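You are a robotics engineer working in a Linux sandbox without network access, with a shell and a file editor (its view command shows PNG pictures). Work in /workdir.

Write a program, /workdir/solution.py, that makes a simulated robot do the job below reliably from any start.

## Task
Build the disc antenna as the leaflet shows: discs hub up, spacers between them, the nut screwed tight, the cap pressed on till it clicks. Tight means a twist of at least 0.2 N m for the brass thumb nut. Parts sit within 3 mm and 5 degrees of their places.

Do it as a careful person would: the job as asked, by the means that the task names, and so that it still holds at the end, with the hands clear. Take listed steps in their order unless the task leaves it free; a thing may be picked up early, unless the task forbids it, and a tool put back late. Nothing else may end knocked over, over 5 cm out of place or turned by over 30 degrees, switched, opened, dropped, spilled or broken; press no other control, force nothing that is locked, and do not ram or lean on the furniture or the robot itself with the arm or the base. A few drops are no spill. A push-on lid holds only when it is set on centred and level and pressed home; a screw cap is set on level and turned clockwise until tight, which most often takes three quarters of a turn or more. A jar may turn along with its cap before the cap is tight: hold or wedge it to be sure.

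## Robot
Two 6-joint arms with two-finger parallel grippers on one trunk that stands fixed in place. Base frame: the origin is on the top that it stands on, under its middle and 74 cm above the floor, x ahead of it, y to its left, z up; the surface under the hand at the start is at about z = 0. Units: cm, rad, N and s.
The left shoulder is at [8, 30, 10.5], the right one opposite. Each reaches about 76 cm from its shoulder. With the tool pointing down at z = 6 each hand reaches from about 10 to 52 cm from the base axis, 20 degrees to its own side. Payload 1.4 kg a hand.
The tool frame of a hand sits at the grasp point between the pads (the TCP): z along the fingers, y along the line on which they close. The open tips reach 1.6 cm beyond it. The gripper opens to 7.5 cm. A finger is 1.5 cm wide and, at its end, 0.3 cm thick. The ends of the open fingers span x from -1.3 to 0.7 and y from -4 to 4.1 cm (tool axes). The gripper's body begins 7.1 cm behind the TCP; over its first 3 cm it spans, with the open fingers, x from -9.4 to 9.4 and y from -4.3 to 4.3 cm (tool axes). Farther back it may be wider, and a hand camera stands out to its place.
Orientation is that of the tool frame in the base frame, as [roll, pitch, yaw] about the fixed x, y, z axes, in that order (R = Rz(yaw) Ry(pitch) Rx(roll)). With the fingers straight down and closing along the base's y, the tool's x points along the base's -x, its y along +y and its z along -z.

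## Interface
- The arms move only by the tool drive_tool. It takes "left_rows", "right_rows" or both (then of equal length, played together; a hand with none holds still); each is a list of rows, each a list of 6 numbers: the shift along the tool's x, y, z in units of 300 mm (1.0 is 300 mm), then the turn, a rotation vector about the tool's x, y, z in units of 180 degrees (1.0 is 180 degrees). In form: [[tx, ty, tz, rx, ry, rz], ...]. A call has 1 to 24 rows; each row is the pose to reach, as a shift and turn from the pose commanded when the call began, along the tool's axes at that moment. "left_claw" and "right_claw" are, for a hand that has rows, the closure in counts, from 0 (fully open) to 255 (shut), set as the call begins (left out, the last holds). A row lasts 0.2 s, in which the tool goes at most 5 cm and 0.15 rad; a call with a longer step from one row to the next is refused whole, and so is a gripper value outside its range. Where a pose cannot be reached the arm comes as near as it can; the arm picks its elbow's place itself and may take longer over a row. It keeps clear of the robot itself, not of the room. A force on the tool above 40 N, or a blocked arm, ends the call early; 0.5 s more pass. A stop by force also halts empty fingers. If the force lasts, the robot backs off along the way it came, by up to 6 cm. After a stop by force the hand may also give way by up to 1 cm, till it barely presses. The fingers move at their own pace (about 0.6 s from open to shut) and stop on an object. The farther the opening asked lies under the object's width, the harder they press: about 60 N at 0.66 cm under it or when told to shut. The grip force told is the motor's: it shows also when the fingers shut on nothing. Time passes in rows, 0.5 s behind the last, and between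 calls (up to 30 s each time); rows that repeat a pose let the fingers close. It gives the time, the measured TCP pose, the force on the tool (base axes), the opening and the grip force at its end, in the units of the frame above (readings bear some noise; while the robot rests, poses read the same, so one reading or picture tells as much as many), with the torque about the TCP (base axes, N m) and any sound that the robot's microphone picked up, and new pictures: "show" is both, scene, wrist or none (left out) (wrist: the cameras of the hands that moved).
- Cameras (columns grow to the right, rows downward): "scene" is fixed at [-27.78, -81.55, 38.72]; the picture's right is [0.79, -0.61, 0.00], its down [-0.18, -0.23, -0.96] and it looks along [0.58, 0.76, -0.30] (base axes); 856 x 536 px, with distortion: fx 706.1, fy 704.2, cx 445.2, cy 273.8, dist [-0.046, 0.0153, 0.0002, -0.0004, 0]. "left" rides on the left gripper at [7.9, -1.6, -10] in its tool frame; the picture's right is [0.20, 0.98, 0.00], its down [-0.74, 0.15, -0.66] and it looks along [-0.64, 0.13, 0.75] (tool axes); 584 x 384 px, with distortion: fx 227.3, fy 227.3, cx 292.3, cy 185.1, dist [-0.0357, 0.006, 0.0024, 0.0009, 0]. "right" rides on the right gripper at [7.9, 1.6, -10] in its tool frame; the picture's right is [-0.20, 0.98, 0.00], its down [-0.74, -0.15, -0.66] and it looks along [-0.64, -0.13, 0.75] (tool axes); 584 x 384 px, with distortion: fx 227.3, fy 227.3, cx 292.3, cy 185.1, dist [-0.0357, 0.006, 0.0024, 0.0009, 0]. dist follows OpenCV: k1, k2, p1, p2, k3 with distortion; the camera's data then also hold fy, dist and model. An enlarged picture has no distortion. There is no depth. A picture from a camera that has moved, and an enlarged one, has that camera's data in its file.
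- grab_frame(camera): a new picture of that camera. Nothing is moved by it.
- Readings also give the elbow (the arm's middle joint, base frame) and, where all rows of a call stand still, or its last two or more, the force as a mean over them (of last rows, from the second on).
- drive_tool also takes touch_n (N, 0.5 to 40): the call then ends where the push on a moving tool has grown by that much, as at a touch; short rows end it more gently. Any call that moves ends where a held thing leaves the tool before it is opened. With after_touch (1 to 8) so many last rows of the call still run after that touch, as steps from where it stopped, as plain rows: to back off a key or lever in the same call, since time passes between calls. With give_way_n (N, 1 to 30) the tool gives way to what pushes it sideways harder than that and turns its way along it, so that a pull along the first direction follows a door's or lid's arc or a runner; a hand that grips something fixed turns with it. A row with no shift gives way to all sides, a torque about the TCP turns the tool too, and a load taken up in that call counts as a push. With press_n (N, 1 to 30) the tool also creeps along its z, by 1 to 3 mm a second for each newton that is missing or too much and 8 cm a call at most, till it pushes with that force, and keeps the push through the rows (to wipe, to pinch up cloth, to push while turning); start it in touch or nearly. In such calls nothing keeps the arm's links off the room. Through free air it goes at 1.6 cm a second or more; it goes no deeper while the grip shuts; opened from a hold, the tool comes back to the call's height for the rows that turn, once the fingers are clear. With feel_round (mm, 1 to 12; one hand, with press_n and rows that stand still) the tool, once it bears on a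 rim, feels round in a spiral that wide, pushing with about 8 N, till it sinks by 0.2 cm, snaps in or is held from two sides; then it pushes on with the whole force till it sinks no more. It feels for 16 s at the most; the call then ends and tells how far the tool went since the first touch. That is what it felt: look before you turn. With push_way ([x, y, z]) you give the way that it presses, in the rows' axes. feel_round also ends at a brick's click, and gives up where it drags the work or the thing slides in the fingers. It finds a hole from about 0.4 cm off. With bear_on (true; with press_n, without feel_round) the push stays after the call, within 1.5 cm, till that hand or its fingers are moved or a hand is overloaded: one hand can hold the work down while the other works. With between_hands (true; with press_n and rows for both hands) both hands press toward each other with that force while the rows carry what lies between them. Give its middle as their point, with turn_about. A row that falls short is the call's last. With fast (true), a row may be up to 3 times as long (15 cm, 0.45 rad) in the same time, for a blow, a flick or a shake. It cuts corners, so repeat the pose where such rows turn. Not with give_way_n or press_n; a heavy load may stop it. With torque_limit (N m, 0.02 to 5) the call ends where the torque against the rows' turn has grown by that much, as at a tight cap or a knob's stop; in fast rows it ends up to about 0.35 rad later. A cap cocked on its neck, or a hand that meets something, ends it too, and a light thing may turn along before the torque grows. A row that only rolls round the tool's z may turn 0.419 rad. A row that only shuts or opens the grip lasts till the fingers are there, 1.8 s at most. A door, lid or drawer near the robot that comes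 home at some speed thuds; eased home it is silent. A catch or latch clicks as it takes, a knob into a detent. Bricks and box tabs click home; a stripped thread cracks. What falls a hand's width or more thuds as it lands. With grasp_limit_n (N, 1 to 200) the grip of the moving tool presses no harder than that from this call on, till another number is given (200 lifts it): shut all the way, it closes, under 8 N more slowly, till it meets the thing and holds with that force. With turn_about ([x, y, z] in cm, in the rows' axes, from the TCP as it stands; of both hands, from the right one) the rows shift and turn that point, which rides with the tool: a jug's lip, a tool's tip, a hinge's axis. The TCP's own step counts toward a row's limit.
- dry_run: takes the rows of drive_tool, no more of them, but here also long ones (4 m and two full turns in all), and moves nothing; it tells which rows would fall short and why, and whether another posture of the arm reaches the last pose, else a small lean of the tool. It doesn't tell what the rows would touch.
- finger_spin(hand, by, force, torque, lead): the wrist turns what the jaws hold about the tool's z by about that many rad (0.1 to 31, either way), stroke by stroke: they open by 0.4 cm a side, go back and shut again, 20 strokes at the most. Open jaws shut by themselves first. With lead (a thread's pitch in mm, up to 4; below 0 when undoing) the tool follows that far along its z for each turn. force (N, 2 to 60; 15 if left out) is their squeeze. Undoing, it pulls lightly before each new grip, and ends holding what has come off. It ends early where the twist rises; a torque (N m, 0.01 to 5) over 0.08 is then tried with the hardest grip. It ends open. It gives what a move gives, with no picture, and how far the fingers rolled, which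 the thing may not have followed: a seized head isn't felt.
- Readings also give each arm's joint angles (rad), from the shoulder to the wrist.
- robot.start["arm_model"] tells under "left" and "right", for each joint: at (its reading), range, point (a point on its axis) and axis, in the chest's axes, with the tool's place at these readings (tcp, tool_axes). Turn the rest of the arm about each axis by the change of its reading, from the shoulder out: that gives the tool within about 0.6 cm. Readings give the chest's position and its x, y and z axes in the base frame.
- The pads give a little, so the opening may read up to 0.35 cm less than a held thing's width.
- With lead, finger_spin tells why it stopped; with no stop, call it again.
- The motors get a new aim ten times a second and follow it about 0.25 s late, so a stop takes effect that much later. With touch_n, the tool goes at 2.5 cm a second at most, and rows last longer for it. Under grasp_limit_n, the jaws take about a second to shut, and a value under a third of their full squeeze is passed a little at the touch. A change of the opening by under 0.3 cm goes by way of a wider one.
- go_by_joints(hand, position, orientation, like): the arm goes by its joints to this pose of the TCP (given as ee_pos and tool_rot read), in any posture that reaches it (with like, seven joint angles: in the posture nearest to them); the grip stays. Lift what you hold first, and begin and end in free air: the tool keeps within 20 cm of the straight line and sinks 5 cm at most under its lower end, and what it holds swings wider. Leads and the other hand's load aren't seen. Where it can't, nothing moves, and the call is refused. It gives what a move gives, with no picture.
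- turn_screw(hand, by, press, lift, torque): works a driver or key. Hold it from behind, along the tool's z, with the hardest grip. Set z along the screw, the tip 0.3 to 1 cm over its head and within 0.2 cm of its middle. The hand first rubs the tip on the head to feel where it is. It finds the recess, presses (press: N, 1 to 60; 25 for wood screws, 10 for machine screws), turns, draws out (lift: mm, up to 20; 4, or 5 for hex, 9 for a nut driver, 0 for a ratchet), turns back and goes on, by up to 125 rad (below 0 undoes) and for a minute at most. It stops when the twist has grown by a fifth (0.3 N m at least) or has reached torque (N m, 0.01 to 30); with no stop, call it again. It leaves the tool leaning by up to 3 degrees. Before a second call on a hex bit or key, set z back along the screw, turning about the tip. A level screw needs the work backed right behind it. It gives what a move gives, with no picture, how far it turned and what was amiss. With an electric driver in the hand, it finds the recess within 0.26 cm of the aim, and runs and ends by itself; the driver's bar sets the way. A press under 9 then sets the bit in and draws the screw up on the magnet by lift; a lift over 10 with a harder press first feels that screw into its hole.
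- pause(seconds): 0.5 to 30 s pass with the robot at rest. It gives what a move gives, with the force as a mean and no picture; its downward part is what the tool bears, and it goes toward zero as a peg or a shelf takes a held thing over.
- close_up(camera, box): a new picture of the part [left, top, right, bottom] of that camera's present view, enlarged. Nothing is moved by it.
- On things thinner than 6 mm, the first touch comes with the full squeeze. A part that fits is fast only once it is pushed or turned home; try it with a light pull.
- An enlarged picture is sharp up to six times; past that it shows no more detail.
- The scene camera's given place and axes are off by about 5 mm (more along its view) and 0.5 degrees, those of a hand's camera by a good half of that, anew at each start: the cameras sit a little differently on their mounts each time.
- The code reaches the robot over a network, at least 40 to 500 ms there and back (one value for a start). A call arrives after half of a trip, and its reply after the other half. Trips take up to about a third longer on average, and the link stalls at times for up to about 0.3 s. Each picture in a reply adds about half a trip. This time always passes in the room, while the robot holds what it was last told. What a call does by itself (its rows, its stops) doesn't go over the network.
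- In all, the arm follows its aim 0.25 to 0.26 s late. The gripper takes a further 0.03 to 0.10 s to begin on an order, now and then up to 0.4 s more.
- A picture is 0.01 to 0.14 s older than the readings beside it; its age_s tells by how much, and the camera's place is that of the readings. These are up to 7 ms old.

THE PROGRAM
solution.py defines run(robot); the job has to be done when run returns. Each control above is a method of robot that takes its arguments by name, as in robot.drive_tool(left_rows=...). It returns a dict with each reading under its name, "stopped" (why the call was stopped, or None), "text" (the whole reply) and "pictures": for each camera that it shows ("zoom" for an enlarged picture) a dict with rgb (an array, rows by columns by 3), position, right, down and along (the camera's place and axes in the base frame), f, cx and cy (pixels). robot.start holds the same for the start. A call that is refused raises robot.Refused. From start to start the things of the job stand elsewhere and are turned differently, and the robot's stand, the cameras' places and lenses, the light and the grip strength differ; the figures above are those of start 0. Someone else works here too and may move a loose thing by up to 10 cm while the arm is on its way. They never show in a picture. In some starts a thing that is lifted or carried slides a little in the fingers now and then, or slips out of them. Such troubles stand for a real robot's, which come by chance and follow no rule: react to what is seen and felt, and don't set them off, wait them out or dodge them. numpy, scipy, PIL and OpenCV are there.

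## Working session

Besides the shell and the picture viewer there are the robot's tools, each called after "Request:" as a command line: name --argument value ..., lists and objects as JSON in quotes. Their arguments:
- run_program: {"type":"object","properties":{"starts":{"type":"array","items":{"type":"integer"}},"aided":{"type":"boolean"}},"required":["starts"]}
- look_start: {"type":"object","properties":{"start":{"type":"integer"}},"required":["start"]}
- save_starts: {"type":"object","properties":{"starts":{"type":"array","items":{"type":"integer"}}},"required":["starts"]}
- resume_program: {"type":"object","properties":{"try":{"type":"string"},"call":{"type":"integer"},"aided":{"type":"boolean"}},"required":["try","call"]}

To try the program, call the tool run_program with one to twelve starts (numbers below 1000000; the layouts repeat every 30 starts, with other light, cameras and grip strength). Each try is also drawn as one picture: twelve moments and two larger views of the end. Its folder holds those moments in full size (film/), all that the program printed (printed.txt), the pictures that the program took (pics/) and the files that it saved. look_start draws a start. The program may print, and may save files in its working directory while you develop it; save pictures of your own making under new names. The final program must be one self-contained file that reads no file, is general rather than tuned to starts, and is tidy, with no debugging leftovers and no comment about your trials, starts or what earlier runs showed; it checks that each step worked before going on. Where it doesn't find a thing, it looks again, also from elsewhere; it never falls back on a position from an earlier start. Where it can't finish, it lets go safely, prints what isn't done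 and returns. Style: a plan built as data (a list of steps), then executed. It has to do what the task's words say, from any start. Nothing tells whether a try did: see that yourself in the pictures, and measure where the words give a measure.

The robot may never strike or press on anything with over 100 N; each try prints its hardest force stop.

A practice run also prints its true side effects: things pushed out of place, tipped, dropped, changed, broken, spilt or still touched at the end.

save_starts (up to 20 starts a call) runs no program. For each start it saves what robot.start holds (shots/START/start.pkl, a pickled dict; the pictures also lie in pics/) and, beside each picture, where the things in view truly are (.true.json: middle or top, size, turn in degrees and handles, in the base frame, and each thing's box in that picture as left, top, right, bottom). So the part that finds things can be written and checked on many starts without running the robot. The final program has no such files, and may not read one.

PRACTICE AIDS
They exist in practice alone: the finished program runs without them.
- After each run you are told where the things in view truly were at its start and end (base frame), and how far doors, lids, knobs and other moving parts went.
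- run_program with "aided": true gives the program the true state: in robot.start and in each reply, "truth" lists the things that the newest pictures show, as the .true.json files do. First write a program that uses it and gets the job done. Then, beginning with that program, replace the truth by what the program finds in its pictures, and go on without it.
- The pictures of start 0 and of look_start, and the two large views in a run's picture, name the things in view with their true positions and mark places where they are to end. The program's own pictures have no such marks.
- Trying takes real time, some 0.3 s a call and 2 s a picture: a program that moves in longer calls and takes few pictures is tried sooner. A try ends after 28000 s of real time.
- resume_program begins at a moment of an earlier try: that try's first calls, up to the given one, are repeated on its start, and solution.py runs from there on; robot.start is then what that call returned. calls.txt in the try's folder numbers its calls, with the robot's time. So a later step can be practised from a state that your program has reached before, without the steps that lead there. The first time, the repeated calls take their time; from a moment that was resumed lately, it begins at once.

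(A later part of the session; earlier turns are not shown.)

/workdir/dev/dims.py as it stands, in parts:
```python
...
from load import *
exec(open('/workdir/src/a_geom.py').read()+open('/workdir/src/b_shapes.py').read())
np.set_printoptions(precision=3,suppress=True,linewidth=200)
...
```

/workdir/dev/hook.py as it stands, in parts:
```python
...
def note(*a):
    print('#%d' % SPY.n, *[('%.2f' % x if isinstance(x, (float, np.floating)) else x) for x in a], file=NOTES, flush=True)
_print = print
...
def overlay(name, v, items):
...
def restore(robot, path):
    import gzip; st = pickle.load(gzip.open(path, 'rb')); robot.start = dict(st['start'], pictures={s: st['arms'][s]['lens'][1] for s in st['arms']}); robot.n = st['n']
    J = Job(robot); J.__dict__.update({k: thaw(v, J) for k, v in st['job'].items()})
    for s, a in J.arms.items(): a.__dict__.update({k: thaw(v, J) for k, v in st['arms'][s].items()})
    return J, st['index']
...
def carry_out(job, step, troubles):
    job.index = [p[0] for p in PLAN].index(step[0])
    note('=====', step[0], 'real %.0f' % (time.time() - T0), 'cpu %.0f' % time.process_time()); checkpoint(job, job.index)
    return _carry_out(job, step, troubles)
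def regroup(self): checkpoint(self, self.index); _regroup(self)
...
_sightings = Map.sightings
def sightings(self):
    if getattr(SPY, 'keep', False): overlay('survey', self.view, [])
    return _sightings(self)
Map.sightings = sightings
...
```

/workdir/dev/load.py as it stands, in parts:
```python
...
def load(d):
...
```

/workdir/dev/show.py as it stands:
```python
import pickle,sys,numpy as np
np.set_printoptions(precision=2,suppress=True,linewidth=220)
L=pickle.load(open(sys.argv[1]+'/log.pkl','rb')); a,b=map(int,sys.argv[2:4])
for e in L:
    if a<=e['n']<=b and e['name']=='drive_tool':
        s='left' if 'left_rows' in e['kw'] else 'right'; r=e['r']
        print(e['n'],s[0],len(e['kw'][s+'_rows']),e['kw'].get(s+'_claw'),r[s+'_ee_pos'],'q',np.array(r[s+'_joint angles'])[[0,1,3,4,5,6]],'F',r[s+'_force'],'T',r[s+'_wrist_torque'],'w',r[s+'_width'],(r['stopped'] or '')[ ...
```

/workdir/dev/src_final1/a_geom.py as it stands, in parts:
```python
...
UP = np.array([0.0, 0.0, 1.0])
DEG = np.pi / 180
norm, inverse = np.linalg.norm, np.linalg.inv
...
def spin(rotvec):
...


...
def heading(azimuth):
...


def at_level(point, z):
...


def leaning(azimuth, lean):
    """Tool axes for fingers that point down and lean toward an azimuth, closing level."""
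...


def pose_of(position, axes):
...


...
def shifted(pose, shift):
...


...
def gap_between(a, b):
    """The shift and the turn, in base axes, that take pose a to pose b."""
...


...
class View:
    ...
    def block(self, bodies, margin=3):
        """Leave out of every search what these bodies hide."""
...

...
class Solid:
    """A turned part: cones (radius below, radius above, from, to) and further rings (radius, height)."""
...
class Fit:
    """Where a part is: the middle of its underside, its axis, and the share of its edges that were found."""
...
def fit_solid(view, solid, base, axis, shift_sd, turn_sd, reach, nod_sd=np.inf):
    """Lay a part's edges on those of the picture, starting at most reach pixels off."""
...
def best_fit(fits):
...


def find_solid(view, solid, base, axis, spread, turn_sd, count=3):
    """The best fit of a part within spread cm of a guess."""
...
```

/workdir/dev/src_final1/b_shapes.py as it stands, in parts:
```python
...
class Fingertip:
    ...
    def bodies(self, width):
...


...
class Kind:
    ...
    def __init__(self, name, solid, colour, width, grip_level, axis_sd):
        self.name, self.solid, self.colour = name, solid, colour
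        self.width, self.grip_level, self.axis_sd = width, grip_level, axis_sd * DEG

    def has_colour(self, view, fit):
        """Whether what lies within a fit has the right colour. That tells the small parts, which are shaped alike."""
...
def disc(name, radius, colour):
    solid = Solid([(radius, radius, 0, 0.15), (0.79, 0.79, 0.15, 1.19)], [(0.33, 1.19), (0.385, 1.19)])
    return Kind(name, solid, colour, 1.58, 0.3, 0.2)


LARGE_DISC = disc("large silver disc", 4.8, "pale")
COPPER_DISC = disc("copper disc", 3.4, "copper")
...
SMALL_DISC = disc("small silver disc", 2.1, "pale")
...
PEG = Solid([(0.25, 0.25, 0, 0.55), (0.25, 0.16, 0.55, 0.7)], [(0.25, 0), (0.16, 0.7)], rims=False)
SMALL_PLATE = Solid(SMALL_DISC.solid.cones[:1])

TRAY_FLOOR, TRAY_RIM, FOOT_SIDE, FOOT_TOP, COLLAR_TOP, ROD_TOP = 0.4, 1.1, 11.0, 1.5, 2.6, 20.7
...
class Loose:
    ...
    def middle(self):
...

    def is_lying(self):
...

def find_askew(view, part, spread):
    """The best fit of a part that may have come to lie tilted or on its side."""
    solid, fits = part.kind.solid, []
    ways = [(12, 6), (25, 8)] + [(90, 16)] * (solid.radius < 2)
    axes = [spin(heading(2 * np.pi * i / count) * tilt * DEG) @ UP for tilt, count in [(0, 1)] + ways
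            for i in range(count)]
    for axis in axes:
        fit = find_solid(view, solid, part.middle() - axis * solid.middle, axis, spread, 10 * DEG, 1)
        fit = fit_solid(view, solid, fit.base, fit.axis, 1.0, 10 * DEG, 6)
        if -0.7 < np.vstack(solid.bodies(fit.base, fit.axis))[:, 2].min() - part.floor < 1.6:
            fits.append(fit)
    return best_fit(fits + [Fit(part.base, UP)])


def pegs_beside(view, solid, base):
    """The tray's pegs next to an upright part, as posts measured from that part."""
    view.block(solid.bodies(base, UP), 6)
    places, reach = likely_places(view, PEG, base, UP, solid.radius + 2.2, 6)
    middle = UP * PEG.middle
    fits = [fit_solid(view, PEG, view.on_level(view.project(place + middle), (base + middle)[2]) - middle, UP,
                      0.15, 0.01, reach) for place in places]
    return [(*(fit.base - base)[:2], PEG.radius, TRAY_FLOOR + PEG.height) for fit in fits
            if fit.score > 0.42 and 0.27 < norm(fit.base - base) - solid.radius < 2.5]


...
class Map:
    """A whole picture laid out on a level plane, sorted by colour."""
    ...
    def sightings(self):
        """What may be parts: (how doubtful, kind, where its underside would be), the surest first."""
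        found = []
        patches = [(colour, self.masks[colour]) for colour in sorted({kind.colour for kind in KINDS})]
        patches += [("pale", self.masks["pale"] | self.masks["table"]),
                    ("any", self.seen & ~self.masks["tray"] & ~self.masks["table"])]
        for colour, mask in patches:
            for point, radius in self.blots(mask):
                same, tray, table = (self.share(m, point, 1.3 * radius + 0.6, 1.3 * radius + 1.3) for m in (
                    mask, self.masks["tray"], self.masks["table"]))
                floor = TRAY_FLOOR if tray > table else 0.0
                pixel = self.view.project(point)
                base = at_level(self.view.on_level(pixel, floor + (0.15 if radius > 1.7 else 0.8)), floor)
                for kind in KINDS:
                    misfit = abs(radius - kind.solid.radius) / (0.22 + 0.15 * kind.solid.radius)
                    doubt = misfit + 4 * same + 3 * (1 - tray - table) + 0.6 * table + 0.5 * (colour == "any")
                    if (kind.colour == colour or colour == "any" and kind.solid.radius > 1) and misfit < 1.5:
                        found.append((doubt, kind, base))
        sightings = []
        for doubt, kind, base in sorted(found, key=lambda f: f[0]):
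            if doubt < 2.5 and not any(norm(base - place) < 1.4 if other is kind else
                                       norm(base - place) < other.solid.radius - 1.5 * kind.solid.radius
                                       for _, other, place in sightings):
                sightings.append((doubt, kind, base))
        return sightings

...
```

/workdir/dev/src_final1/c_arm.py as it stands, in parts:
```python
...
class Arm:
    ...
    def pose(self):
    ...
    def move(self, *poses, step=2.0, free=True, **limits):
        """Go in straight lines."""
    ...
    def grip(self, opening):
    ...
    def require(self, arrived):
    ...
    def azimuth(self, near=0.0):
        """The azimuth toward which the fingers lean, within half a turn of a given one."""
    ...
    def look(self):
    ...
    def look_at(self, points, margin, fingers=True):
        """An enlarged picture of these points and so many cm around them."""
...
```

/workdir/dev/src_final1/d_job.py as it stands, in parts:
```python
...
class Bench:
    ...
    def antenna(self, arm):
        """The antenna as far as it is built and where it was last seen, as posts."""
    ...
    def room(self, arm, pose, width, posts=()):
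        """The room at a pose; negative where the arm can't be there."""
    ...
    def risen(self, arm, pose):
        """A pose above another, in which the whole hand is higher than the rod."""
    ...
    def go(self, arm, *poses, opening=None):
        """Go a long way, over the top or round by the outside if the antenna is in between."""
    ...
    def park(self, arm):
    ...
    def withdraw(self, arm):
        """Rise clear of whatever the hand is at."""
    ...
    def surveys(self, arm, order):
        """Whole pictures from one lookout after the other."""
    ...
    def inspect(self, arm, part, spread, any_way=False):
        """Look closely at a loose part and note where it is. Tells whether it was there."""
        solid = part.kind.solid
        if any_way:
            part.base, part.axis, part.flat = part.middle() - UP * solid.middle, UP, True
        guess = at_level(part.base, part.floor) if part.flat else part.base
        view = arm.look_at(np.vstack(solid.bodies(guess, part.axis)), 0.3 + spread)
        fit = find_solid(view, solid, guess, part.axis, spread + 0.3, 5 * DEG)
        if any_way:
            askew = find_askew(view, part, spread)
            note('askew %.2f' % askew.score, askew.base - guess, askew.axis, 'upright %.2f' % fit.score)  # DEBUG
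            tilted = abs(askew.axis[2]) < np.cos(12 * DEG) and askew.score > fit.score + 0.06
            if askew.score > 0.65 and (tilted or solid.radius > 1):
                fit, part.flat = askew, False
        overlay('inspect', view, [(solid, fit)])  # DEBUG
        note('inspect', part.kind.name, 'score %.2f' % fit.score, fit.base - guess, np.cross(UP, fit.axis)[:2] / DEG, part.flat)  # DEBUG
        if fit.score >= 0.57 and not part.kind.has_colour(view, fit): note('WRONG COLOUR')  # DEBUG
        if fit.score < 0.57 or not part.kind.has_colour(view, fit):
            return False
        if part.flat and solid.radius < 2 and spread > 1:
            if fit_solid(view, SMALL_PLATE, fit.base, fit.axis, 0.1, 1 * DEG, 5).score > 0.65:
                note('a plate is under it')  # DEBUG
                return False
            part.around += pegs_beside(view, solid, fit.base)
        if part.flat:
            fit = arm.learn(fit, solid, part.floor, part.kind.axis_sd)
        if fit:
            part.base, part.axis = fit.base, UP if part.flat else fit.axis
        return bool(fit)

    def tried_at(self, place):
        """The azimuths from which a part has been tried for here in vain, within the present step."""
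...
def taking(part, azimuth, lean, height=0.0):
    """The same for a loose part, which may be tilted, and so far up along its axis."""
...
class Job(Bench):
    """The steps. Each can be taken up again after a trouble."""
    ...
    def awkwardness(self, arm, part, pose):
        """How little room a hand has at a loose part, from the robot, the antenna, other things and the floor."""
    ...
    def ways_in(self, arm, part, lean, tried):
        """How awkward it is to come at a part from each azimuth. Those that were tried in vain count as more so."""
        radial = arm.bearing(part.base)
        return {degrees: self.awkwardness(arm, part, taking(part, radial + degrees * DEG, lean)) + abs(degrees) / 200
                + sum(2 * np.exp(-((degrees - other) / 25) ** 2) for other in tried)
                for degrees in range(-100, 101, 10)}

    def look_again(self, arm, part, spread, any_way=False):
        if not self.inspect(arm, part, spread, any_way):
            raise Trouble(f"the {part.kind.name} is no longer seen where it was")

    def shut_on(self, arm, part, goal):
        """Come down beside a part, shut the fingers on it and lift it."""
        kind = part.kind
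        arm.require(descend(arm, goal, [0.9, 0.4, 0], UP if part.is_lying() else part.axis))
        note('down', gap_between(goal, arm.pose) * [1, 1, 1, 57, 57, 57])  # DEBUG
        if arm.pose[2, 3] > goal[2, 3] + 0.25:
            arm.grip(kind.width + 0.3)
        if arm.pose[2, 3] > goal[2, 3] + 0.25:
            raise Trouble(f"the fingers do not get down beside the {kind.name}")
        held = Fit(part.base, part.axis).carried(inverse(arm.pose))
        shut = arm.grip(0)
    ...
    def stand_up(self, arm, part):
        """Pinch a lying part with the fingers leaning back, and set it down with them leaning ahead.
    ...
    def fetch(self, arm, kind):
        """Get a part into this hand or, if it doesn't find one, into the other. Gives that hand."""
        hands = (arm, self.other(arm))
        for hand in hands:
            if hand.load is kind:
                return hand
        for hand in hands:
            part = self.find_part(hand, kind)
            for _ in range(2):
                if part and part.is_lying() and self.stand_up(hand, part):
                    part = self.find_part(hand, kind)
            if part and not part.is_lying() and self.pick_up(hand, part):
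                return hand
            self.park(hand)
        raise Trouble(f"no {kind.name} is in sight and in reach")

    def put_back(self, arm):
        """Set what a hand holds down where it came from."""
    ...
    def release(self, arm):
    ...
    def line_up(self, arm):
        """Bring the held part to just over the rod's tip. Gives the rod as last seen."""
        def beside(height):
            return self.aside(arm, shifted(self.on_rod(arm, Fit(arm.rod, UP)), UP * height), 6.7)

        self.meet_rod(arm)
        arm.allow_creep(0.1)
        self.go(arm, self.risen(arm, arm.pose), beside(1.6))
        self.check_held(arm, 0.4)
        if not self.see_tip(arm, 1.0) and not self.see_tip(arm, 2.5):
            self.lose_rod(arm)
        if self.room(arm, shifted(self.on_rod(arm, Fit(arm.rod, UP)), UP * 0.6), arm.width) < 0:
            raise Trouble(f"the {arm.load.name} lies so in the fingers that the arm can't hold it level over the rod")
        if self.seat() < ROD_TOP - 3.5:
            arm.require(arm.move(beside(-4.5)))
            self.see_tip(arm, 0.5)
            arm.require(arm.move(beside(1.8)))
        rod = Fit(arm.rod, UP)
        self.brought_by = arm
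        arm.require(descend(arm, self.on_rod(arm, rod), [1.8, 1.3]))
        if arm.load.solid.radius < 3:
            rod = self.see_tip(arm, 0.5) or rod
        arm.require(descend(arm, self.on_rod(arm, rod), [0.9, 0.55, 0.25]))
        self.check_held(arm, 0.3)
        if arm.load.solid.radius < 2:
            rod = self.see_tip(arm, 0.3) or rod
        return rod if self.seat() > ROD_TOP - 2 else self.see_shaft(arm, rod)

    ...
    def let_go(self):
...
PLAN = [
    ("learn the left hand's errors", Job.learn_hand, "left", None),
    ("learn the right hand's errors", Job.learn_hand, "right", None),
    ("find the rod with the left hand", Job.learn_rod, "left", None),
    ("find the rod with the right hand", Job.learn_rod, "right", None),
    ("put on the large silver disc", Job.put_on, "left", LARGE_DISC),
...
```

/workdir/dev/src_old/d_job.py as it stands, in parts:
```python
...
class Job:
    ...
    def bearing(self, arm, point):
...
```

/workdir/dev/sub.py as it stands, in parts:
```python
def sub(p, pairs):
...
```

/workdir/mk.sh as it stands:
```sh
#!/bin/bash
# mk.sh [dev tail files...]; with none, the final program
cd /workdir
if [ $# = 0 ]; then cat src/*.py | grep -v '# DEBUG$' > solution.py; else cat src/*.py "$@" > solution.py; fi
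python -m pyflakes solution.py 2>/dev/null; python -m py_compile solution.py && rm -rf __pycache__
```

```bash
cd /workdir && cat > /tmp/e1.py <<'E'
import sys; sys.path[:0]=['dev']
from sub import sub
sub('src/b_shapes.py',[
("SMALL_PLATE = Solid(SMALL_DISC.solid.cones[:1])\n","SMALL_PLATE, HUB = Solid(SMALL_DISC.solid.cones[:1]), Solid(SMALL_DISC.solid.cones[1:])\n"),
("""        self.width, self.grip_level, self.axis_sd = width, grip_level, axis_sd * DEG
""","""        self.width, self.grip_level, self.axis_sd = width, grip_level, axis_sd * DEG
        self.is_disc = solid.radius > 2
"""),
("""    solid = Solid([(radius, radius, 0, 0.15), (0.79, 0.79, 0.15, 1.19)], [(0.33, 1.19), (0.385, 1.19)])
""","""    solid = Solid([(radius, radius, 0, PLATE), (0.79, 0.79, PLATE, 1.19)], [(0.33, 1.19), (0.385, 1.19)])
"""),
("""LARGE_DISC = disc(""","""PLATE = 0.15
LARGE_DISC = disc("""),
(('def find_askew','def pegs_beside'),'''def find_upside_down(view, part, spread):
    """The fit of a disc that stands on its hub, or None. Its plate is then raised, and no hub shows on it."""
    solid = part.kind.solid
    fit = find_solid(view, solid, at_level(part.middle(), part.floor + solid.height), -UP, spread, 3 * DEG)
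    hub = fit_solid(view, HUB, fit.base + fit.axis * PLATE, -fit.axis, 0.05, 0.5 * DEG, 3)
    return fit if fit.score > 0.7 and hub.score < 0.2 and abs(fit.base[2] - part.floor - solid.height) < 0.9 else None


def find_askew(view, part, spread):
    """The best fit of a part that may lie as it was last seen, tilted or on its side."""
    solid, fits = part.kind.solid, []
    ways = [(0, 1), (12, 6), (25, 8)] + [(90, 16)] * (not part.kind.is_disc)
    axes = [spin(heading(2 * np.pi * i / count) * tilt * DEG) @ UP for tilt, count in ways for i in range(count)]
    for axis in [part.axis] + axes:
        fit = find_solid(view, solid, part.middle() - axis * solid.middle, axis, spread, 10 * DEG, 1)
        fit = fit_solid(view, solid, fit.base, fit.axis, 1.0, 10 * DEG, 6)
        if -0.7 < np.vstack(solid.bodies(fit.base, fit.axis))[:, 2].min() - part.floor < 1.6:
            fits.append(fit)
    return best_fit(fits + [Fit(part.base, UP)])


'''),
('''    def sightings(self):
        """What may be parts''','''    def sightings(self, most_doubt=2.5):
        """What may be parts'''),
('''                    if (kind.colour == colour or colour == "any" and kind.solid.radius > 1) and misfit < 1.5:
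                        found.append((doubt, kind, base))
''','''                    coloured = kind.colour == colour or colour == "any" and kind.solid.radius > 1
                    if coloured and max(misfit + 1, doubt) < most_doubt:
                        found.append((doubt, kind, base))
'''),
('''            if doubt < 2.5 and not any(norm(base - place) < 1.4 if other is kind else
                                       norm(base - place) < other.solid.radius - 1.5 * kind.solid.radius
                                       for _, other, place in sightings):
''','''            if not any(norm(base - place) < (1.4 if other is kind else other.solid.radius - 1.5 * kind.solid.radius)
                       for _, other, place in sightings):
'''),
])
sub('src/d_job.py',[
(('''        solid = part.kind.solid
        if any_way:''','''        overlay('inspect\''''),'''        solid, part.flat = part.kind.solid, part.flat or any_way
        guess, axis = (at_level(part.middle(), part.floor), UP) if part.flat else (part.base, part.axis)
        view = arm.look_at(np.vstack(solid.bodies(guess, axis)), 0.3 + spread)
        fit = find_solid(view, solid, guess, axis, spread + 0.3, 5 * DEG)
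        if any_way:
            askew = part.kind.is_disc and find_upside_down(view, part, spread) or find_askew(view, part, spread)
            note('askew %.2f' % askew.score, askew.base - guess, askew.axis, 'upright %.2f' % fit.score)  # DEBUG
            tilted = abs(askew.axis[2]) < np.cos(12 * DEG) and askew.score > fit.score + 0.06
            if askew.score > 0.65 and (tilted or solid.radius > 1):
                fit, part.flat = askew, False
'''),
("        if fit.score < 0.57 or not part.kind.has_colour(view, fit):\n","        if fit.score < (0.57 if spread > 1 else 0.47) or not part.kind.has_colour(view, fit):\n"),
("if part.flat and solid.radius < 2 and spread > 1:","if part.flat and not part.kind.is_disc and spread > 1:"),
(('''        """A loose part of this kind, or None.''','''                    note('sighting\''''),'''        """A loose part of this kind, or None. Doubtful sightings count only once no clear one is to be had.

        The more attempts have failed, the more doubtful and the farther off they may be.
        """
        zeal = self.attempt // 2
        for order, most_doubt in ((range(3), 1.15), (range(len(self.LOOKOUTS)), np.inf)):
            for view in self.surveys(arm, order):
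                view.block([Solid([(radius, radius, top - 1.2, top)]).bodies(np.array([x, y, 0]), UP)[0]
                            for x, y, radius, top in self.antenna(arm)[2:]])
                plan = Map(view, 1.0)
                sightings = plan.sightings(2.5 + zeal)
                ranked = sorted(((doubt + 0.55 * len(self.tried_at(place)[:2]), place) for doubt, other, place
                                 in sightings if other is kind and place[1] * arm.sign > -3 - 4 * zeal),
                                key=lambda pair: pair[0])
                for guess in [place for doubt, place in ranked if doubt < most_doubt][:3 + zeal]:
'''),
('''def descend(arm''','''def under_plate(part, azimuth, roll, lift=0.0):
    """The pose in which the lower of the open fingers is under the plate of a disc that stands on its hub.

    With a lift, the finger has raised the plate's edge by so much.
    """
    axes = leaning(azimuth, PLATE_LEAN)
    edge = part.base - UP * PLATE - heading(azimuth) * part.kind.solid.radius
    return pose_of(edge - axes @ [part.kind.width / 2 + 0.6 + lift, 0, 0.55], axes @ spin(UP * roll))


def descend(arm'''),
('''def gripping(kind''','''PLATE_LEAN = 55 * DEG


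def gripping(kind'''),
(('    def ways_in','    def look_again'),'''    def ways_in(self, arm, part, pose_from, tried):
        """How awkward it is to come at a part from each azimuth. Those that were tried in vain count as more so."""
        radial = arm.bearing(part.base)
        return {degrees: self.awkwardness(arm, part, pose_from(radial + degrees * DEG)) + abs(degrees) / 200
                + sum(2 * np.exp(-((degrees - other) / 25) ** 2) for other in tried)
                for degrees in range(-100, 101, 10)}

'''),
("costs = self.ways_in(arm, part, lean, tried)","costs = self.ways_in(arm, part, lambda azimuth: taking(part, azimuth, lean), tried)"),
('''        if arm.pose[2, 3] > goal[2, 3] + 0.25:
            arm.grip(kind.width + 0.3)
''','''        if part.is_lying() and 0.1 < arm.pose[2, 3] - goal[2, 3] < 0.7:
            goal = shifted(arm.pose, UP * 0.1)
            arm.require(arm.move(goal))
        if arm.pose[2, 3] > goal[2, 3] + 0.25:
            arm.grip(kind.width + 0.3)
'''),
("trust=0.7 if kind.solid.radius > 2 else 0.3","trust=0.7 if kind.is_disc else 0.3"),
('''    def fetch(self''','''    def turn_over(self, arm, part):
        """Pinch the plate of a disc that stands on its hub, roll the hand half round and lay the disc down again.

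        Tells whether the disc was moved.
        """
        radial, opening, ways = arm.bearing(part.base), part.kind.width + 1.2, []
        for roll in (-90 * DEG, 90 * DEG):
            costs = self.ways_in(arm, part, lambda azimuth: under_plate(part, azimuth, roll), self.tried_at(part.base))
            ways.append((min(costs.values()), min(costs, key=costs.get), roll))
        note('turn over', ways)  # DEBUG
        if max(ways)[0] > 20:
            return False
        self.tried = self.tried + [(part.base, min(ways)[1])]
        take, give = [(radial + degrees * DEG, roll) for _, degrees, roll in sorted(ways)]
        lift = 2 * part.kind.solid.radius * np.cos(PLATE_LEAN) - 0.5 - opening / 2
        self.go(arm, shifted(under_plate(part, *take), UP * 6), opening=opening)
        self.look_again(arm, part, 1.5)
        arm.require(descend(arm, shifted(under_plate(part, *take), -heading(take[0]) * 1.8), [2.0, 1.0]))
        self.look_again(arm, part, 0.4)
        arm.require(descend(arm, under_plate(part, *take), [1.8, 0.9, 0], -heading(take[0]), free=False))
        note('under', gap_between(under_plate(part, *take), arm.pose) * [1, 1, 1, 57, 57, 57], arm.reply[arm.side + '_force'])  # DEBUG
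        arm.require(arm.move(under_plate(part, *take, lift), step=0.3, free=False) and arm.grip(0))
        arm.require(arm.move(shifted(under_plate(part, *take, lift), UP * 8)))
        note('pinched', arm.width, arm.look().picture['call'])  # DEBUG
        self.go(arm, shifted(under_plate(part, *give, lift), UP * 8))
        arm.require(descend(arm, under_plate(part, *give, lift), [2.0, 1.0, 0.3]) and arm.grip(opening))
        arm.require(descend(arm, shifted(under_plate(part, *give), UP * 0.2), [0, 1.0, 2.5], -heading(give[0])))
        self.withdraw(arm)
        return True

    def fetch(self'''),
('''        hands = (arm, self.other(arm))
        for hand in hands:
            if hand.load''','''        hands, set_right = (arm, self.other(arm)), self.turn_over if kind.is_disc else self.stand_up
        for hand in hands:
            if hand.load'''),
("part.is_lying() and self.stand_up(hand, part)","part.is_lying() and set_right(hand, part)"),
("        if arm.load.solid.radius < 2:\n","        if not arm.load.is_disc:\n"),
])
E
python /tmp/e1.py && cat > dev/tail.py <<'E'
CASES = {'190': 'cp0831', '193': 'cp0811', '196': 'cp0802', '182': 'cp1010'}
def main(robot):
    J, index = restore(robot, '/workdir/runs/046_start196/cp0802.gz'); J.attempt = 1; J.index = index
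    J.upset.add(SMALL_DISC); J.regroup()
    note(J.fetch(J.arms['right'], SMALL_DISC))
E
./mk.sh dev/hook.py dev/tail.py; ls runs/046_start196/cp08*
```

```text
runs/046_start196/cp0802.gz
runs/046_start196/cp0862.gz
```

Request:
resume_program --try "046_start196" --call 802 --aided true

```text
start 196: the program crashed; ended at 1032 s after 5 calls; force stops 0; side effects: none; picture: runs/048_start196/film.png
truly, at the start (base frame, cm): antenna foot middle [42.0, 7.1, 10.4], turned 92.0 degrees; large silver disc middle [39.5, 35.3, 1.0], turned -84.0 degrees; short white spacer middle [27.5, -18.0, 1.0], turned -88.0 degrees; copper disc middle [41.7, 24.9, 1.0], turned -84.0 degrees; short white spacer middle [27.8, -24.9, 1.0], turned -88.0 degrees; gold disc middle [27.7, 35.2, 1.0], turned -84.0 degrees; long black spacer middle [28.0, -31.9, 1.4], turned -88.0 degrees; small silver disc middle [27.5, 21.1, 1.0], turned 37.0 degrees; long black spacer middle [32.5, -19.4, 1.4], turned 26.0 degrees; small silver disc middle [32.5, 28.5, 1.0], turned -84.0 degrees; long black spacer middle [34.4, -24.7, 1.4], turned -88.0 degrees; small silver disc middle [40.1, -17.6, 1.0], turned 161.0 degrees; brass thumb nut middle [42.4, -25.6, 1.1], turned -88.0 degrees; red tip cap middle [42.6, -31.8, 1.2], turned -88.0 degrees; disc tray middle [34.5, 29.9, 0.6], turned -84.0 degrees; spacer tray middle [35.6, -24.7, 0.6], turned -88.0 degrees
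truly, at the end (base frame, cm): antenna foot middle [42.0, 7.1, 10.4], turned 92.0 degrees; large silver disc middle [42.1, 7.1, 3.2], turned -55.0 degrees; copper disc middle [42.0, 7.2, 5.5], turned -101.0 degrees; gold disc middle [42.1, 7.1, 7.8], turned -143.0 degrees; small silver disc middle [42.0, 7.1, 11.0], turned 72.0 degrees; long black spacer middle [42.1, 7.2, 15.8], turned -20.0 degrees; small silver disc middle [42.1, 7.1, 14.2], turned -111.0 degrees; small silver disc middle [41.5, -17.0, 1.0], turned 40.0 degrees; brass thumb nut middle [42.4, -25.6, 1.1], turned -88.0 degrees; red tip cap middle [42.6, -31.8, 1.2], turned -88.0 degrees; blue test plug middle [25.9, 45.5, 0.6], turned 90.0 degrees; blue test plug middle [25.9, 49.5, 0.6], turned 90.0 degrees; grey test plug middle [25.9, 51.5, 0.6], turned 90.0 degrees; spacer tray middle [35.6, -24.7, 0.6], turned -88.0 degrees; disc tray middle [34.6, 29.9, 0.6], turned -84.0 degrees; blue test lead middle [38.0, 47.5, 0.3]
Traceback (most recent call last):
  File "solution.py", line 1907, in run
    if 'main' in globals(): return main(SPY)
                                   ~~~~^^^^^
  File "solution.py", line 1931, in main
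    note(J.fetch(J.arms['right'], SMALL_DISC))
         ~~~~~~~^^^^^^^^^^^^^^^^^^^^^^^^^^^^^
  File "solution.py", line 1499, in fetch
    part = self.find_part(hand, kind)
  File "solution.py", line 1925, in find_part
    return _find_part(self, arm, kind)
  File "solution.py", line 1112, in find_part
    sightings = plan.sightings(2.5 + zeal)
TypeError: sightings() takes 1 positional argument but 2 were given
```

```bash
cd /workdir && sed -i 's/^def sightings(self):/def sightings(self, *a):/; s/return _sightings(self)/return _sightings(self, *a)/' dev/hook.py && ./mk.sh dev/hook.py dev/tail.py
```

```text
(no output)
```

Request:
resume_program --try "046_start196" --call 802 --aided true

```text
start 196: the program ran to its end; ended at 1085 s after 43 calls; force stops 0; side effects: da third is still touched; picture: runs/049_start196/film.png
truly, at the start (base frame, cm): antenna foot middle [42.0, 7.1, 10.4], turned 92.0 degrees; large silver disc middle [39.5, 35.3, 1.0], turned -84.0 degrees; short white spacer middle [27.5, -18.0, 1.0], turned -88.0 degrees; copper disc middle [41.7, 24.9, 1.0], turned -84.0 degrees; short white spacer middle [27.8, -24.9, 1.0], turned -88.0 degrees; gold disc middle [27.7, 35.2, 1.0], turned -84.0 degrees; long black spacer middle [28.0, -31.9, 1.4], turned -88.0 degrees; small silver disc middle [27.5, 21.1, 1.0], turned 37.0 degrees; long black spacer middle [32.5, -19.4, 1.4], turned 26.0 degrees; small silver disc middle [32.5, 28.5, 1.0], turned -84.0 degrees; long black spacer middle [34.4, -24.7, 1.4], turned -88.0 degrees; small silver disc middle [40.1, -17.6, 1.0], turned 161.0 degrees; brass thumb nut middle [42.4, -25.6, 1.1], turned -88.0 degrees; red tip cap middle [42.6, -31.8, 1.2], turned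 -88.0 degrees; disc tray middle [34.5, 29.9, 0.6], turned -84.0 degrees; spacer tray middle [35.6, -24.7, 0.6], turned -88.0 degrees
truly, at the end (base frame, cm): antenna foot middle [42.0, 7.1, 10.4], turned 92.0 degrees; large silver disc middle [42.1, 7.1, 3.2], turned -55.0 degrees; copper disc middle [42.0, 7.2, 5.5], turned -101.0 degrees; gold disc middle [42.1, 7.1, 7.8], turned -143.0 degrees; small silver disc middle [42.0, 7.1, 11.0], turned 72.0 degrees; long black spacer middle [42.1, 7.2, 15.8], turned -20.0 degrees; small silver disc middle [42.1, 7.1, 14.2], turned -111.0 degrees; small silver disc middle [42.1, -16.9, 5.8], turned 2.0 degrees; brass thumb nut middle [42.4, -25.6, 1.1], turned -88.0 degrees; red tip cap middle [42.6, -31.8, 1.2], turned -88.0 degrees; spacer tray middle [35.6, -24.7, 0.6], turned -88.0 degrees; blue test plug middle [25.9, 45.5, 0.6], turned 90.0 degrees; blue test plug middle [25.9, 49.5, 0.6], turned 90.0 degrees; grey test plug middle [25.9, 51.5, 0.6], turned 90.0 degrees; disc tray middle [34.6, 29.9, 0.6], turned -84.0 degrees; grey test plug middle [25.9, 55.5, 0.6], turned 90.0 degrees
```

```bash
cd /workdir && grep -v learn runs/049_start196/notes.txt | cut -c1-170; python dev/show.py runs/049_start196 808 830
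```

```text
#807 sighting 0.14 [ 41.63 -16.29   0.4 ]
#808 askew 0.93 [-1.07 -0.42  1.2 ] [ 0.01  0.01 -1.  ] upright 0.58
#808 inspect small silver disc score 0.93 [-1.07 -0.42  1.2 ] [-0.59  0.56] False
#808 turn over [(np.float64(0.0), 0, -1.5707963267948966), (np.float64(0.0), 0, 1.5707963267948966)]
#810 inspect small silver disc score 0.95 [ 0.17 -0.31  0.22] [-0.06  0.47] False
#813 inspect small silver disc score 0.89 [-0.06 -0.01  0.08] [-0.22  0.52] False
#816 under [ 0.16  0.02 -0.01  0.42 -0.23 -0.12] [-4.9, -2.5, 2.4]
#820 pinched 0.12 820
#832 sighting 0.14 [ 41.12 -17.05   0.4 ]
#833 askew 0.84 [ 0.23  0.15 -0.01] [-0.01 -0.01  1.  ] upright 0.84
#833 inspect small silver disc score 0.84 [ 0.23  0.15 -0.01] [ 0.47 -0.69] False
#833 azimuth -50 0.29 lean 42.00 []
#835 inspect small silver disc score 0.72 [-0.05 -0.07  0.06] [-0.18 -0.31] False
#838 inspect small silver disc score 0.71 [-0.06 -0.02  0.05] [-0.25 -0.36] False
#841 down [-0.03  0.05  0.01  0.07  0.01 -0.04]
#842 gripped 1.40 60.10
#845 held score 0.75 [ 0.74 -0.02  1.84] [ 0.1   0.01 -0.07] [ 0.26  0.32 -0.23] 1.40
#845 <<run_path>.Arm object at 0x7efcbc4425d0>
809 r 23 160 [39.42, -16.99, 9.74] q [ 0.56 -0.29  2.64 -0.2   1.72 -1.48] F [3.4, 0.6, 1.5] T [0.01, 0.14, 0.01] w 2.79 
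811 r 4 None [37.93, -17.86, 5.88] q [ 0.56 -0.23  2.79 -0.41  1.72 -1.48] F [-0.3, -0.2, 4.1] T [-0.01, 0.13, 0.05] w 2.79 
812 r 2 None [37.91, -17.69, 4.97] q [ 0.57 -0.18  2.82 -0.48  1.72 -1.48] F [-0.4, -0.9, 2.5] T [-0.06, 0.08, 0.0] w 2.79 
814 r 2 None [37.79, -17.8, 4.01] q [ 0.57 -0.14  2.84 -0.54  1.72 -1.48] F [-0.1, -0.6, 4.5] T [-0.09, 0.1, 0.06] w 2.79 
815 r 2 None [38.9, -17.33, 4.07] q [ 0.56 -0.09  2.8  -0.57  1.72 -1.49] F [-3.0, -0.8, 3.0] T [-0.07, 0.11, -0.07] w 2.79 
816 r 2 None [39.81, -17.06, 4.0] q [ 0.55 -0.04  2.77 -0.58  1.71 -1.49] F [-4.9, -2.5, 2.4] T [-0.06, 0.08, -0.07] w 2.79 
817 r 3 None [40.12, -16.83, 4.49] q [ 0.55 -0.06  2.75 -0.55  1.71 -1.49] F [-0.3, 0.8, -5.6] T [0.1, -0.03, -0.07] w 2.79 
818 r 4 255 [40.15, -16.8, 4.51] q [ 0.55 -0.06  2.75 -0.55  1.71 -1.49] F [-1.7, -0.6, 0.5] T [0.08, -0.07, -0.06] w 0.12 
819 r 5 None [40.08, -16.72, 12.74] q [ 0.55 -0.34  2.55 -0.07  1.71 -1.49] F [0.1, 0.1, -5.4] T [0.07, -0.09, 0.04] w 0.12 
821 r 24 None [38.36, -17.31, 9.64] q [ 0.25 -0.33  2.54 -0.06  1.47  0.67] F [-0.4, 0.8, -1.3] T [-0.11, -0.07, -0.01] w 0.12 
822 r 10 None [39.91, -17.56, 12.03] q [ 0.15 -0.33  2.55 -0.06  1.39  1.41] F [5.3, 0.9, -0.4] T [-0.05, -0.04, 0.03] w 0.12 
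823 r 4 None [40.01, -17.38, 6.12] q [ 0.15 -0.14  2.7  -0.4   1.39  1.42] F [0.2, -1.0, 3.4] T [-0.04, 0.09, 0.06] w 0.12 
824 r 2 None [40.0, -17.49, 5.16] q [ 0.15 -0.1   2.72 -0.47  1.39  1.41] F [-2.5, -0.5, 2.4] T [0.02, 0.11, -0.05] w 0.12 
825 r 2 None [40.02, -17.54, 4.48] q [ 0.15 -0.07  2.74 -0.51  1.39  1.41] F [1.5, 0.7, 2.5] T [-0.01, 0.16, -0.05] w 0.12 
826 r 4 160 [40.06, -17.6, 4.48] q [ 0.14 -0.07  2.74 -0.52  1.39  1.41] F [-3.1, 0.3, 2.3] T [-0.01, 0.11, -0.06] w 2.81 
827 r 2 None [39.72, -17.7, 4.0] q [ 0.14 -0.06  2.76 -0.55  1.39  1.41] F [0.7, 0.3, 0.9] T [0.03, 0.1, 0.02] w 2.81 
828 r 2 None [38.76, -18.05, 4.1] q [ 0.14 -0.1   2.79 -0.54  1.38  1.4 ] F [5.2, 1.6, -2.9] T [0.02, -0.04, -0.06] w 2.81 
829 r 2 None [37.26, -18.58, 4.03] q [ 0.12 -0.17  2.85 -0.53  1.36  1.4 ] F [4.4, 2.2, -2.7] T [0.02, -0.05, -0.12] w 2.81 
830 r 4 None [37.28, -18.39, 9.13] q [ 0.12 -0.39  2.73 -0.19  1.36  1.4 ] F [2.2, 0.1, -4.9] T [0.04, -0.1, -0.05] w 2.81 
```

```bash
cd /workdir
cat > dev/flips.py <<'E'
import random
def print(*a, **k):
    if 'file' not in k: _print('#%d' % SPY.n, *a, file=NOTES, flush=True)
    else: _print(*a, **k)
def throw(job, arm):
    for _ in range(200):
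        p = np.array([random.uniform(24, 44), arm.sign * random.uniform(3, 40), 14.0])
        pose = pose_of(p, leaning(arm.bearing(p), 98 * DEG) @ spin(UP * random.choice([-1, 1]) * 113 * DEG))
        if job.room(arm, pose, 2, job.antenna(arm) + [(0, 0, 200, 1.5)]) > 1.5: break
    job.go(arm, job.risen(arm, arm.pose), pose)
    note('DROP', arm.load.name, 0, p)
    job.release(arm)
    arm.move(shifted(pose, UP * 6)); job.park(arm)
def main(robot):
    job, troubles = Job(robot), (Trouble, robot.Refused, ValueError, cv2.error)
    for step in PLAN[:4]: carry_out(job, step, troubles)
    for index, times in ((14, 2), (10, 3), (8, 2), (6, 1), (4, 1)):
        text, _, side, kind = PLAN[index]
        for i in range(times + 1):
            act = (lambda j, a, k: throw(j, j.fetch(a, k))) if i < times else (lambda j, a, k: (j.put_back(h := j.fetch(a, k)), j.park(h)))
            ok = carry_out(job, (text, act, side, kind), troubles); job.upset.add(kind)
            if not ok:
                note('FAILED', text); _print('FAILED', SPY.n, text)
                try: job.regroup(); job.let_go()
                except troubles as t: note('letgo', t)
                break
E
./mk.sh dev/hook.py dev/flips.py
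```

```text
(no output)
```

Request:
run_program --starts '[201,203,206,209]' --aided true

```text
start 201: the program ran to its end; ended at 904 s after 531 calls; force stops 0; side effects: da wide was dropped, not set down; da driver was dropped, not set down; picture: runs/050_start201/film.png
truly, at the start (base frame, cm): antenna foot middle [31.1, -0.2, 10.4], turned -79.0 degrees; large silver disc middle [35.4, 33.3, 1.0], turned -82.0 degrees; short white spacer middle [22.8, -22.5, 1.0], turned -90.0 degrees; copper disc middle [37.9, 23.0, 1.0], turned -82.0 degrees; short white spacer middle [22.8, -29.5, 1.0], turned -90.0 degrees; gold disc middle [23.6, 33.0, 1.0], turned -82.0 degrees; small silver disc middle [24.3, 20.7, 1.0], turned -82.0 degrees; long black spacer middle [29.5, -24.0, 1.4], turned -107.0 degrees; small silver disc middle [28.5, 26.4, 1.0], turned -82.0 degrees; long black spacer middle [28.2, -29.6, 1.4], turned 90.0 degrees; small silver disc middle [37.4, -23.5, 1.0], turned -90.0 degrees; brass thumb nut middle [37.4, -30.7, 1.1], turned -90.0 degrees; red tip cap middle [38.1, -38.8, 1.2], turned -133.0 degrees; spacer tray middle [30.6, -29.5, 0.6], turned -90.0 degrees; disc tray middle [30.6, 27.8, 0.6], turned -82.0 degrees; blue test lead middle [33.0, 47.5, 0.3]
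truly, at the end (base frame, cm): antenna foot middle [31.7, 6.6, 10.4], turned -26.0 degrees; large silver disc middle [38.8, 24.6, 1.9], turned 67.0 degrees; short white spacer middle [22.8, -22.5, 1.0], turned -90.0 degrees; copper disc middle [37.4, 22.0, 1.0], turned -175.0 degrees; short white spacer middle [22.8, -29.5, 1.0], turned -90.0 degrees; gold disc middle [45.7, 19.3, 1.4], turned 70.0 degrees; long black spacer middle [22.8, -36.5, 1.4], turned -90.0 degrees; small silver disc middle [42.8, -2.4, 0.6], turned 56.0 degrees; long black spacer middle [29.5, -24.0, 1.4], turned -107.0 degrees; small silver disc middle [42.9, 35.9, 1.2], turned -28.0 degrees; long black spacer middle [28.2, -29.6, 1.4], turned 90.0 degrees; small silver disc middle [44.8, -9.0, 0.6], turned -151.0 degrees; brass thumb nut middle [37.4, -30.7, 1.1], turned -90.0 degrees; red tip cap middle [38.1, -38.8, 1.2], turned -133.0 degrees; blue test plug middle [20.9, 45.5, 0.6], turned 90.0 degrees; blue test plug middle [20.9, 49.5, 0.6], turned 90.0 degrees

start 203: the program ran to its end; ended at 1276 s after 841 calls; force stops 0; side effects: da wide was dropped, not set down; da driver was dropped, not set down; picture: runs/050_start203/film.png
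truly, at the start (base frame, cm): antenna foot middle [19.3, -5.6, 10.4], turned -177.0 degrees; large silver disc middle [31.1, 22.3, 1.0], turned -90.0 degrees; short white spacer middle [17.8, -32.5, 1.0], turned -90.0 degrees; copper disc middle [32.2, 11.7, 1.0], turned -90.0 degrees; short white spacer middle [18.4, -40.5, 1.0], turned -128.0 degrees; gold disc middle [19.4, 23.5, 1.0], turned -90.0 degrees; long black spacer middle [18.5, -44.6, 1.4], turned -61.0 degrees; small silver disc middle [18.4, 11.3, 1.0], turned -90.0 degrees; long black spacer middle [24.4, -32.5, 1.4], turned -90.0 degrees; small silver disc middle [23.4, 16.3, 1.0], turned -90.0 degrees; long black spacer middle [24.4, -39.5, 1.4], turned -90.0 degrees; small silver disc middle [32.4, -33.5, 1.0], turned -90.0 degrees; brass thumb nut middle [34.3, -40.7, 1.1], turned 112.0 degrees; red tip cap middle [32.4, -46.9, 1.2], turned -90.0 degrees; blue test lead middle [28.0, 37.5, 0.3]; spacer tray middle [25.6, -39.5, 0.6], turned -90.0 degrees
truly, at the end (base frame, cm): antenna foot middle [19.3, -5.6, 10.4], turned -177.0 degrees; large silver disc middle [38.9, 22.2, 1.6], turned 11.0 degrees; short white spacer middle [17.8, -32.5, 1.0], turned -90.0 degrees; copper disc middle [45.1, 20.7, 0.6], turned 40.0 degrees; short white spacer middle [18.4, -40.5, 1.0], turned -128.0 degrees; gold disc middle [43.4, 7.8, 0.8], turned 9.0 degrees; long black spacer middle [18.5, -44.6, 1.4], turned -61.0 degrees; small silver disc middle [34.5, 44.9, 1.0], turned -178.0 degrees; long black spacer middle [24.4, -32.5, 1.4], turned -90.0 degrees; small silver disc middle [51.5, 15.4, 0.9], turned -171.0 degrees; long black spacer middle [24.4, -39.5, 1.4], turned -90.0 degrees; small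 silver disc middle [39.5, -8.9, 0.6], turned -48.0 degrees; brass thumb nut middle [34.3, -40.7, 1.1], turned 111.0 degrees; red tip cap middle [32.4, -46.9, 1.2], turned -90.0 degrees; spacer tray middle [25.6, -39.5, 0.6], turned -90.0 degrees; blue test lead middle [28.0, 37.5, 0.3]
FAILED 739 put on the gold disc

start 206: the program ran to its end; ended at 1078 s after 704 calls; force stops 0; side effects: none; picture: runs/050_start206/film.png
truly, at the start (base frame, cm): antenna foot middle [22.4, -10.3, 10.4], turned -150.0 degrees; large silver disc middle [35.2, 23.3, 1.0], turned -89.0 degrees; short white spacer middle [21.5, -33.2, 1.0], turned -169.0 degrees; copper disc middle [36.4, 12.7, 1.0], turned -89.0 degrees; short white spacer middle [22.8, -39.5, 1.0], turned -90.0 degrees; gold disc middle [24.0, 25.7, 1.0], turned -8.0 degrees; long black spacer middle [22.8, -46.5, 1.4], turned -90.0 degrees; long black spacer middle [29.4, -32.5, 1.4], turned -90.0 degrees; long black spacer middle [29.4, -39.5, 1.4], turned -90.0 degrees; small silver disc middle [37.4, -33.5, 1.0], turned -90.0 degrees; brass thumb nut middle [36.7, -39.8, 1.1], turned 88.0 degrees; red tip cap middle [38.6, -44.8, 1.2], turned -60.0 degrees; blue test lead middle [33.0, 37.5, 0.3]; antenna leaflet middle [55.9, -22.4, 13.3], turned -90.0 degrees; spacer tray middle [30.6, -39.5, 0.6], turned -90.0 degrees; disc tray middle [29.7, 18.4, 0.6], turned -89.0 degrees
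truly, at the end (base frame, cm): antenna foot middle [22.4, -10.3, 10.4], turned -150.0 degrees; large silver disc middle [43.4, 17.8, 1.5], turned 0.0 degrees; short white spacer middle [21.5, -33.2, 1.0], turned -169.0 degrees; copper disc middle [28.7, -2.1, 0.6], turned -158.0 degrees; short white spacer middle [22.8, -39.5, 1.0], turned -90.0 degrees; gold disc middle [34.3, 33.8, 0.8], turned -85.0 degrees; long black spacer middle [22.8, -46.5, 1.4], turned -90.0 degrees; small silver disc middle [39.3, 51.2, 0.9], turned 174.0 degrees; long black spacer middle [29.4, -32.5, 1.4], turned -90.0 degrees; small silver disc middle [44.9, 12.0, 0.6], turned -134.0 degrees; long black spacer middle [29.4, -39.4, 1.4], turned -90.0 degrees; small silver disc middle [25.7, -52.4, 1.3], turned -61.0 degrees; brass thumb nut middle [36.7, -39.8, 1.1], turned 88.0 degrees; red tip cap middle [38.6, -44.8, 1.2], turned -60.0 degrees; blue test plug middle [20.9, 39.5, 0.6], turned 90.0 degrees; blue test plug middle [20.9, 35.5, 0.6], turned 90.0 degrees

start 209: the program ran to its end; ended at 1081 s after 556 calls; force stops 4, the hardest at 40 N; side effects: none; picture: runs/050_start209/film.png
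truly, at the start (base frame, cm): antenna foot middle [29.2, -13.3, 10.4], turned -10.0 degrees; large silver disc middle [40.9, 24.9, 1.0], turned -88.0 degrees; short white spacer middle [27.8, -32.5, 1.0], turned -90.0 degrees; copper disc middle [42.2, 14.3, 1.0], turned -88.0 degrees; short white spacer middle [27.8, -39.5, 1.0], turned -90.0 degrees; gold disc middle [29.1, 25.8, 1.0], turned -88.0 degrees; long black spacer middle [27.8, -46.5, 1.4], turned -90.0 degrees; small silver disc middle [26.8, 14.0, 1.0], turned -105.0 degrees; long black spacer middle [34.3, -30.6, 1.4], turned -58.0 degrees; small silver disc middle [33.3, 18.7, 1.0], turned -88.0 degrees; long black spacer middle [34.4, -39.5, 1.4], turned -90.0 degrees; small silver disc middle [41.0, -32.8, 1.0], turned 9.0 degrees; brass thumb nut middle [42.4, -40.7, 1.1], turned -90.0 degrees; red tip cap middle [42.4, -46.9, 1.2], turned -90.0 degrees; blue test lead middle [38.0, 37.5, 0.3]; disc tray middle [35.5, 20.0, 0.6], turned -88.0 degrees
truly, at the end (base frame, cm): antenna foot middle [25.5, -14.0, 10.4], turned -30.0 degrees; large silver disc middle [39.1, 11.0, 2.1], turned -175.0 degrees; short white spacer middle [27.8, -32.5, 1.0], turned -90.0 degrees; copper disc middle [33.4, 15.1, 1.6], turned -29.0 degrees; short white spacer middle [27.8, -39.5, 1.0], turned -90.0 degrees; gold disc middle [41.3, 4.8, 0.6], turned 17.0 degrees; long black spacer middle [27.8, -46.5, 1.4], turned -90.0 degrees; small silver disc middle [34.2, 11.6, 1.0], turned -9.0 degrees; long black spacer middle [35.3, -30.7, 1.4], turned -60.0 degrees; small silver disc middle [38.9, 11.6, 1.1], turned -109.0 degrees; long black spacer middle [34.4, -39.5, 1.4], turned -90.0 degrees; small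 silver disc middle [36.2, -24.3, 0.6], turned 27.0 degrees; brass thumb nut middle [42.4, -40.7, 1.1], turned -90.0 degrees; red tip cap middle [42.4, -46.9, 1.2], turned -90.0 degrees; blue test plug middle [25.9, 39.5, 0.6], turned 90.0 degrees; blue test plug middle [25.9, 35.5, 0.6], turned 90.0 degrees
```

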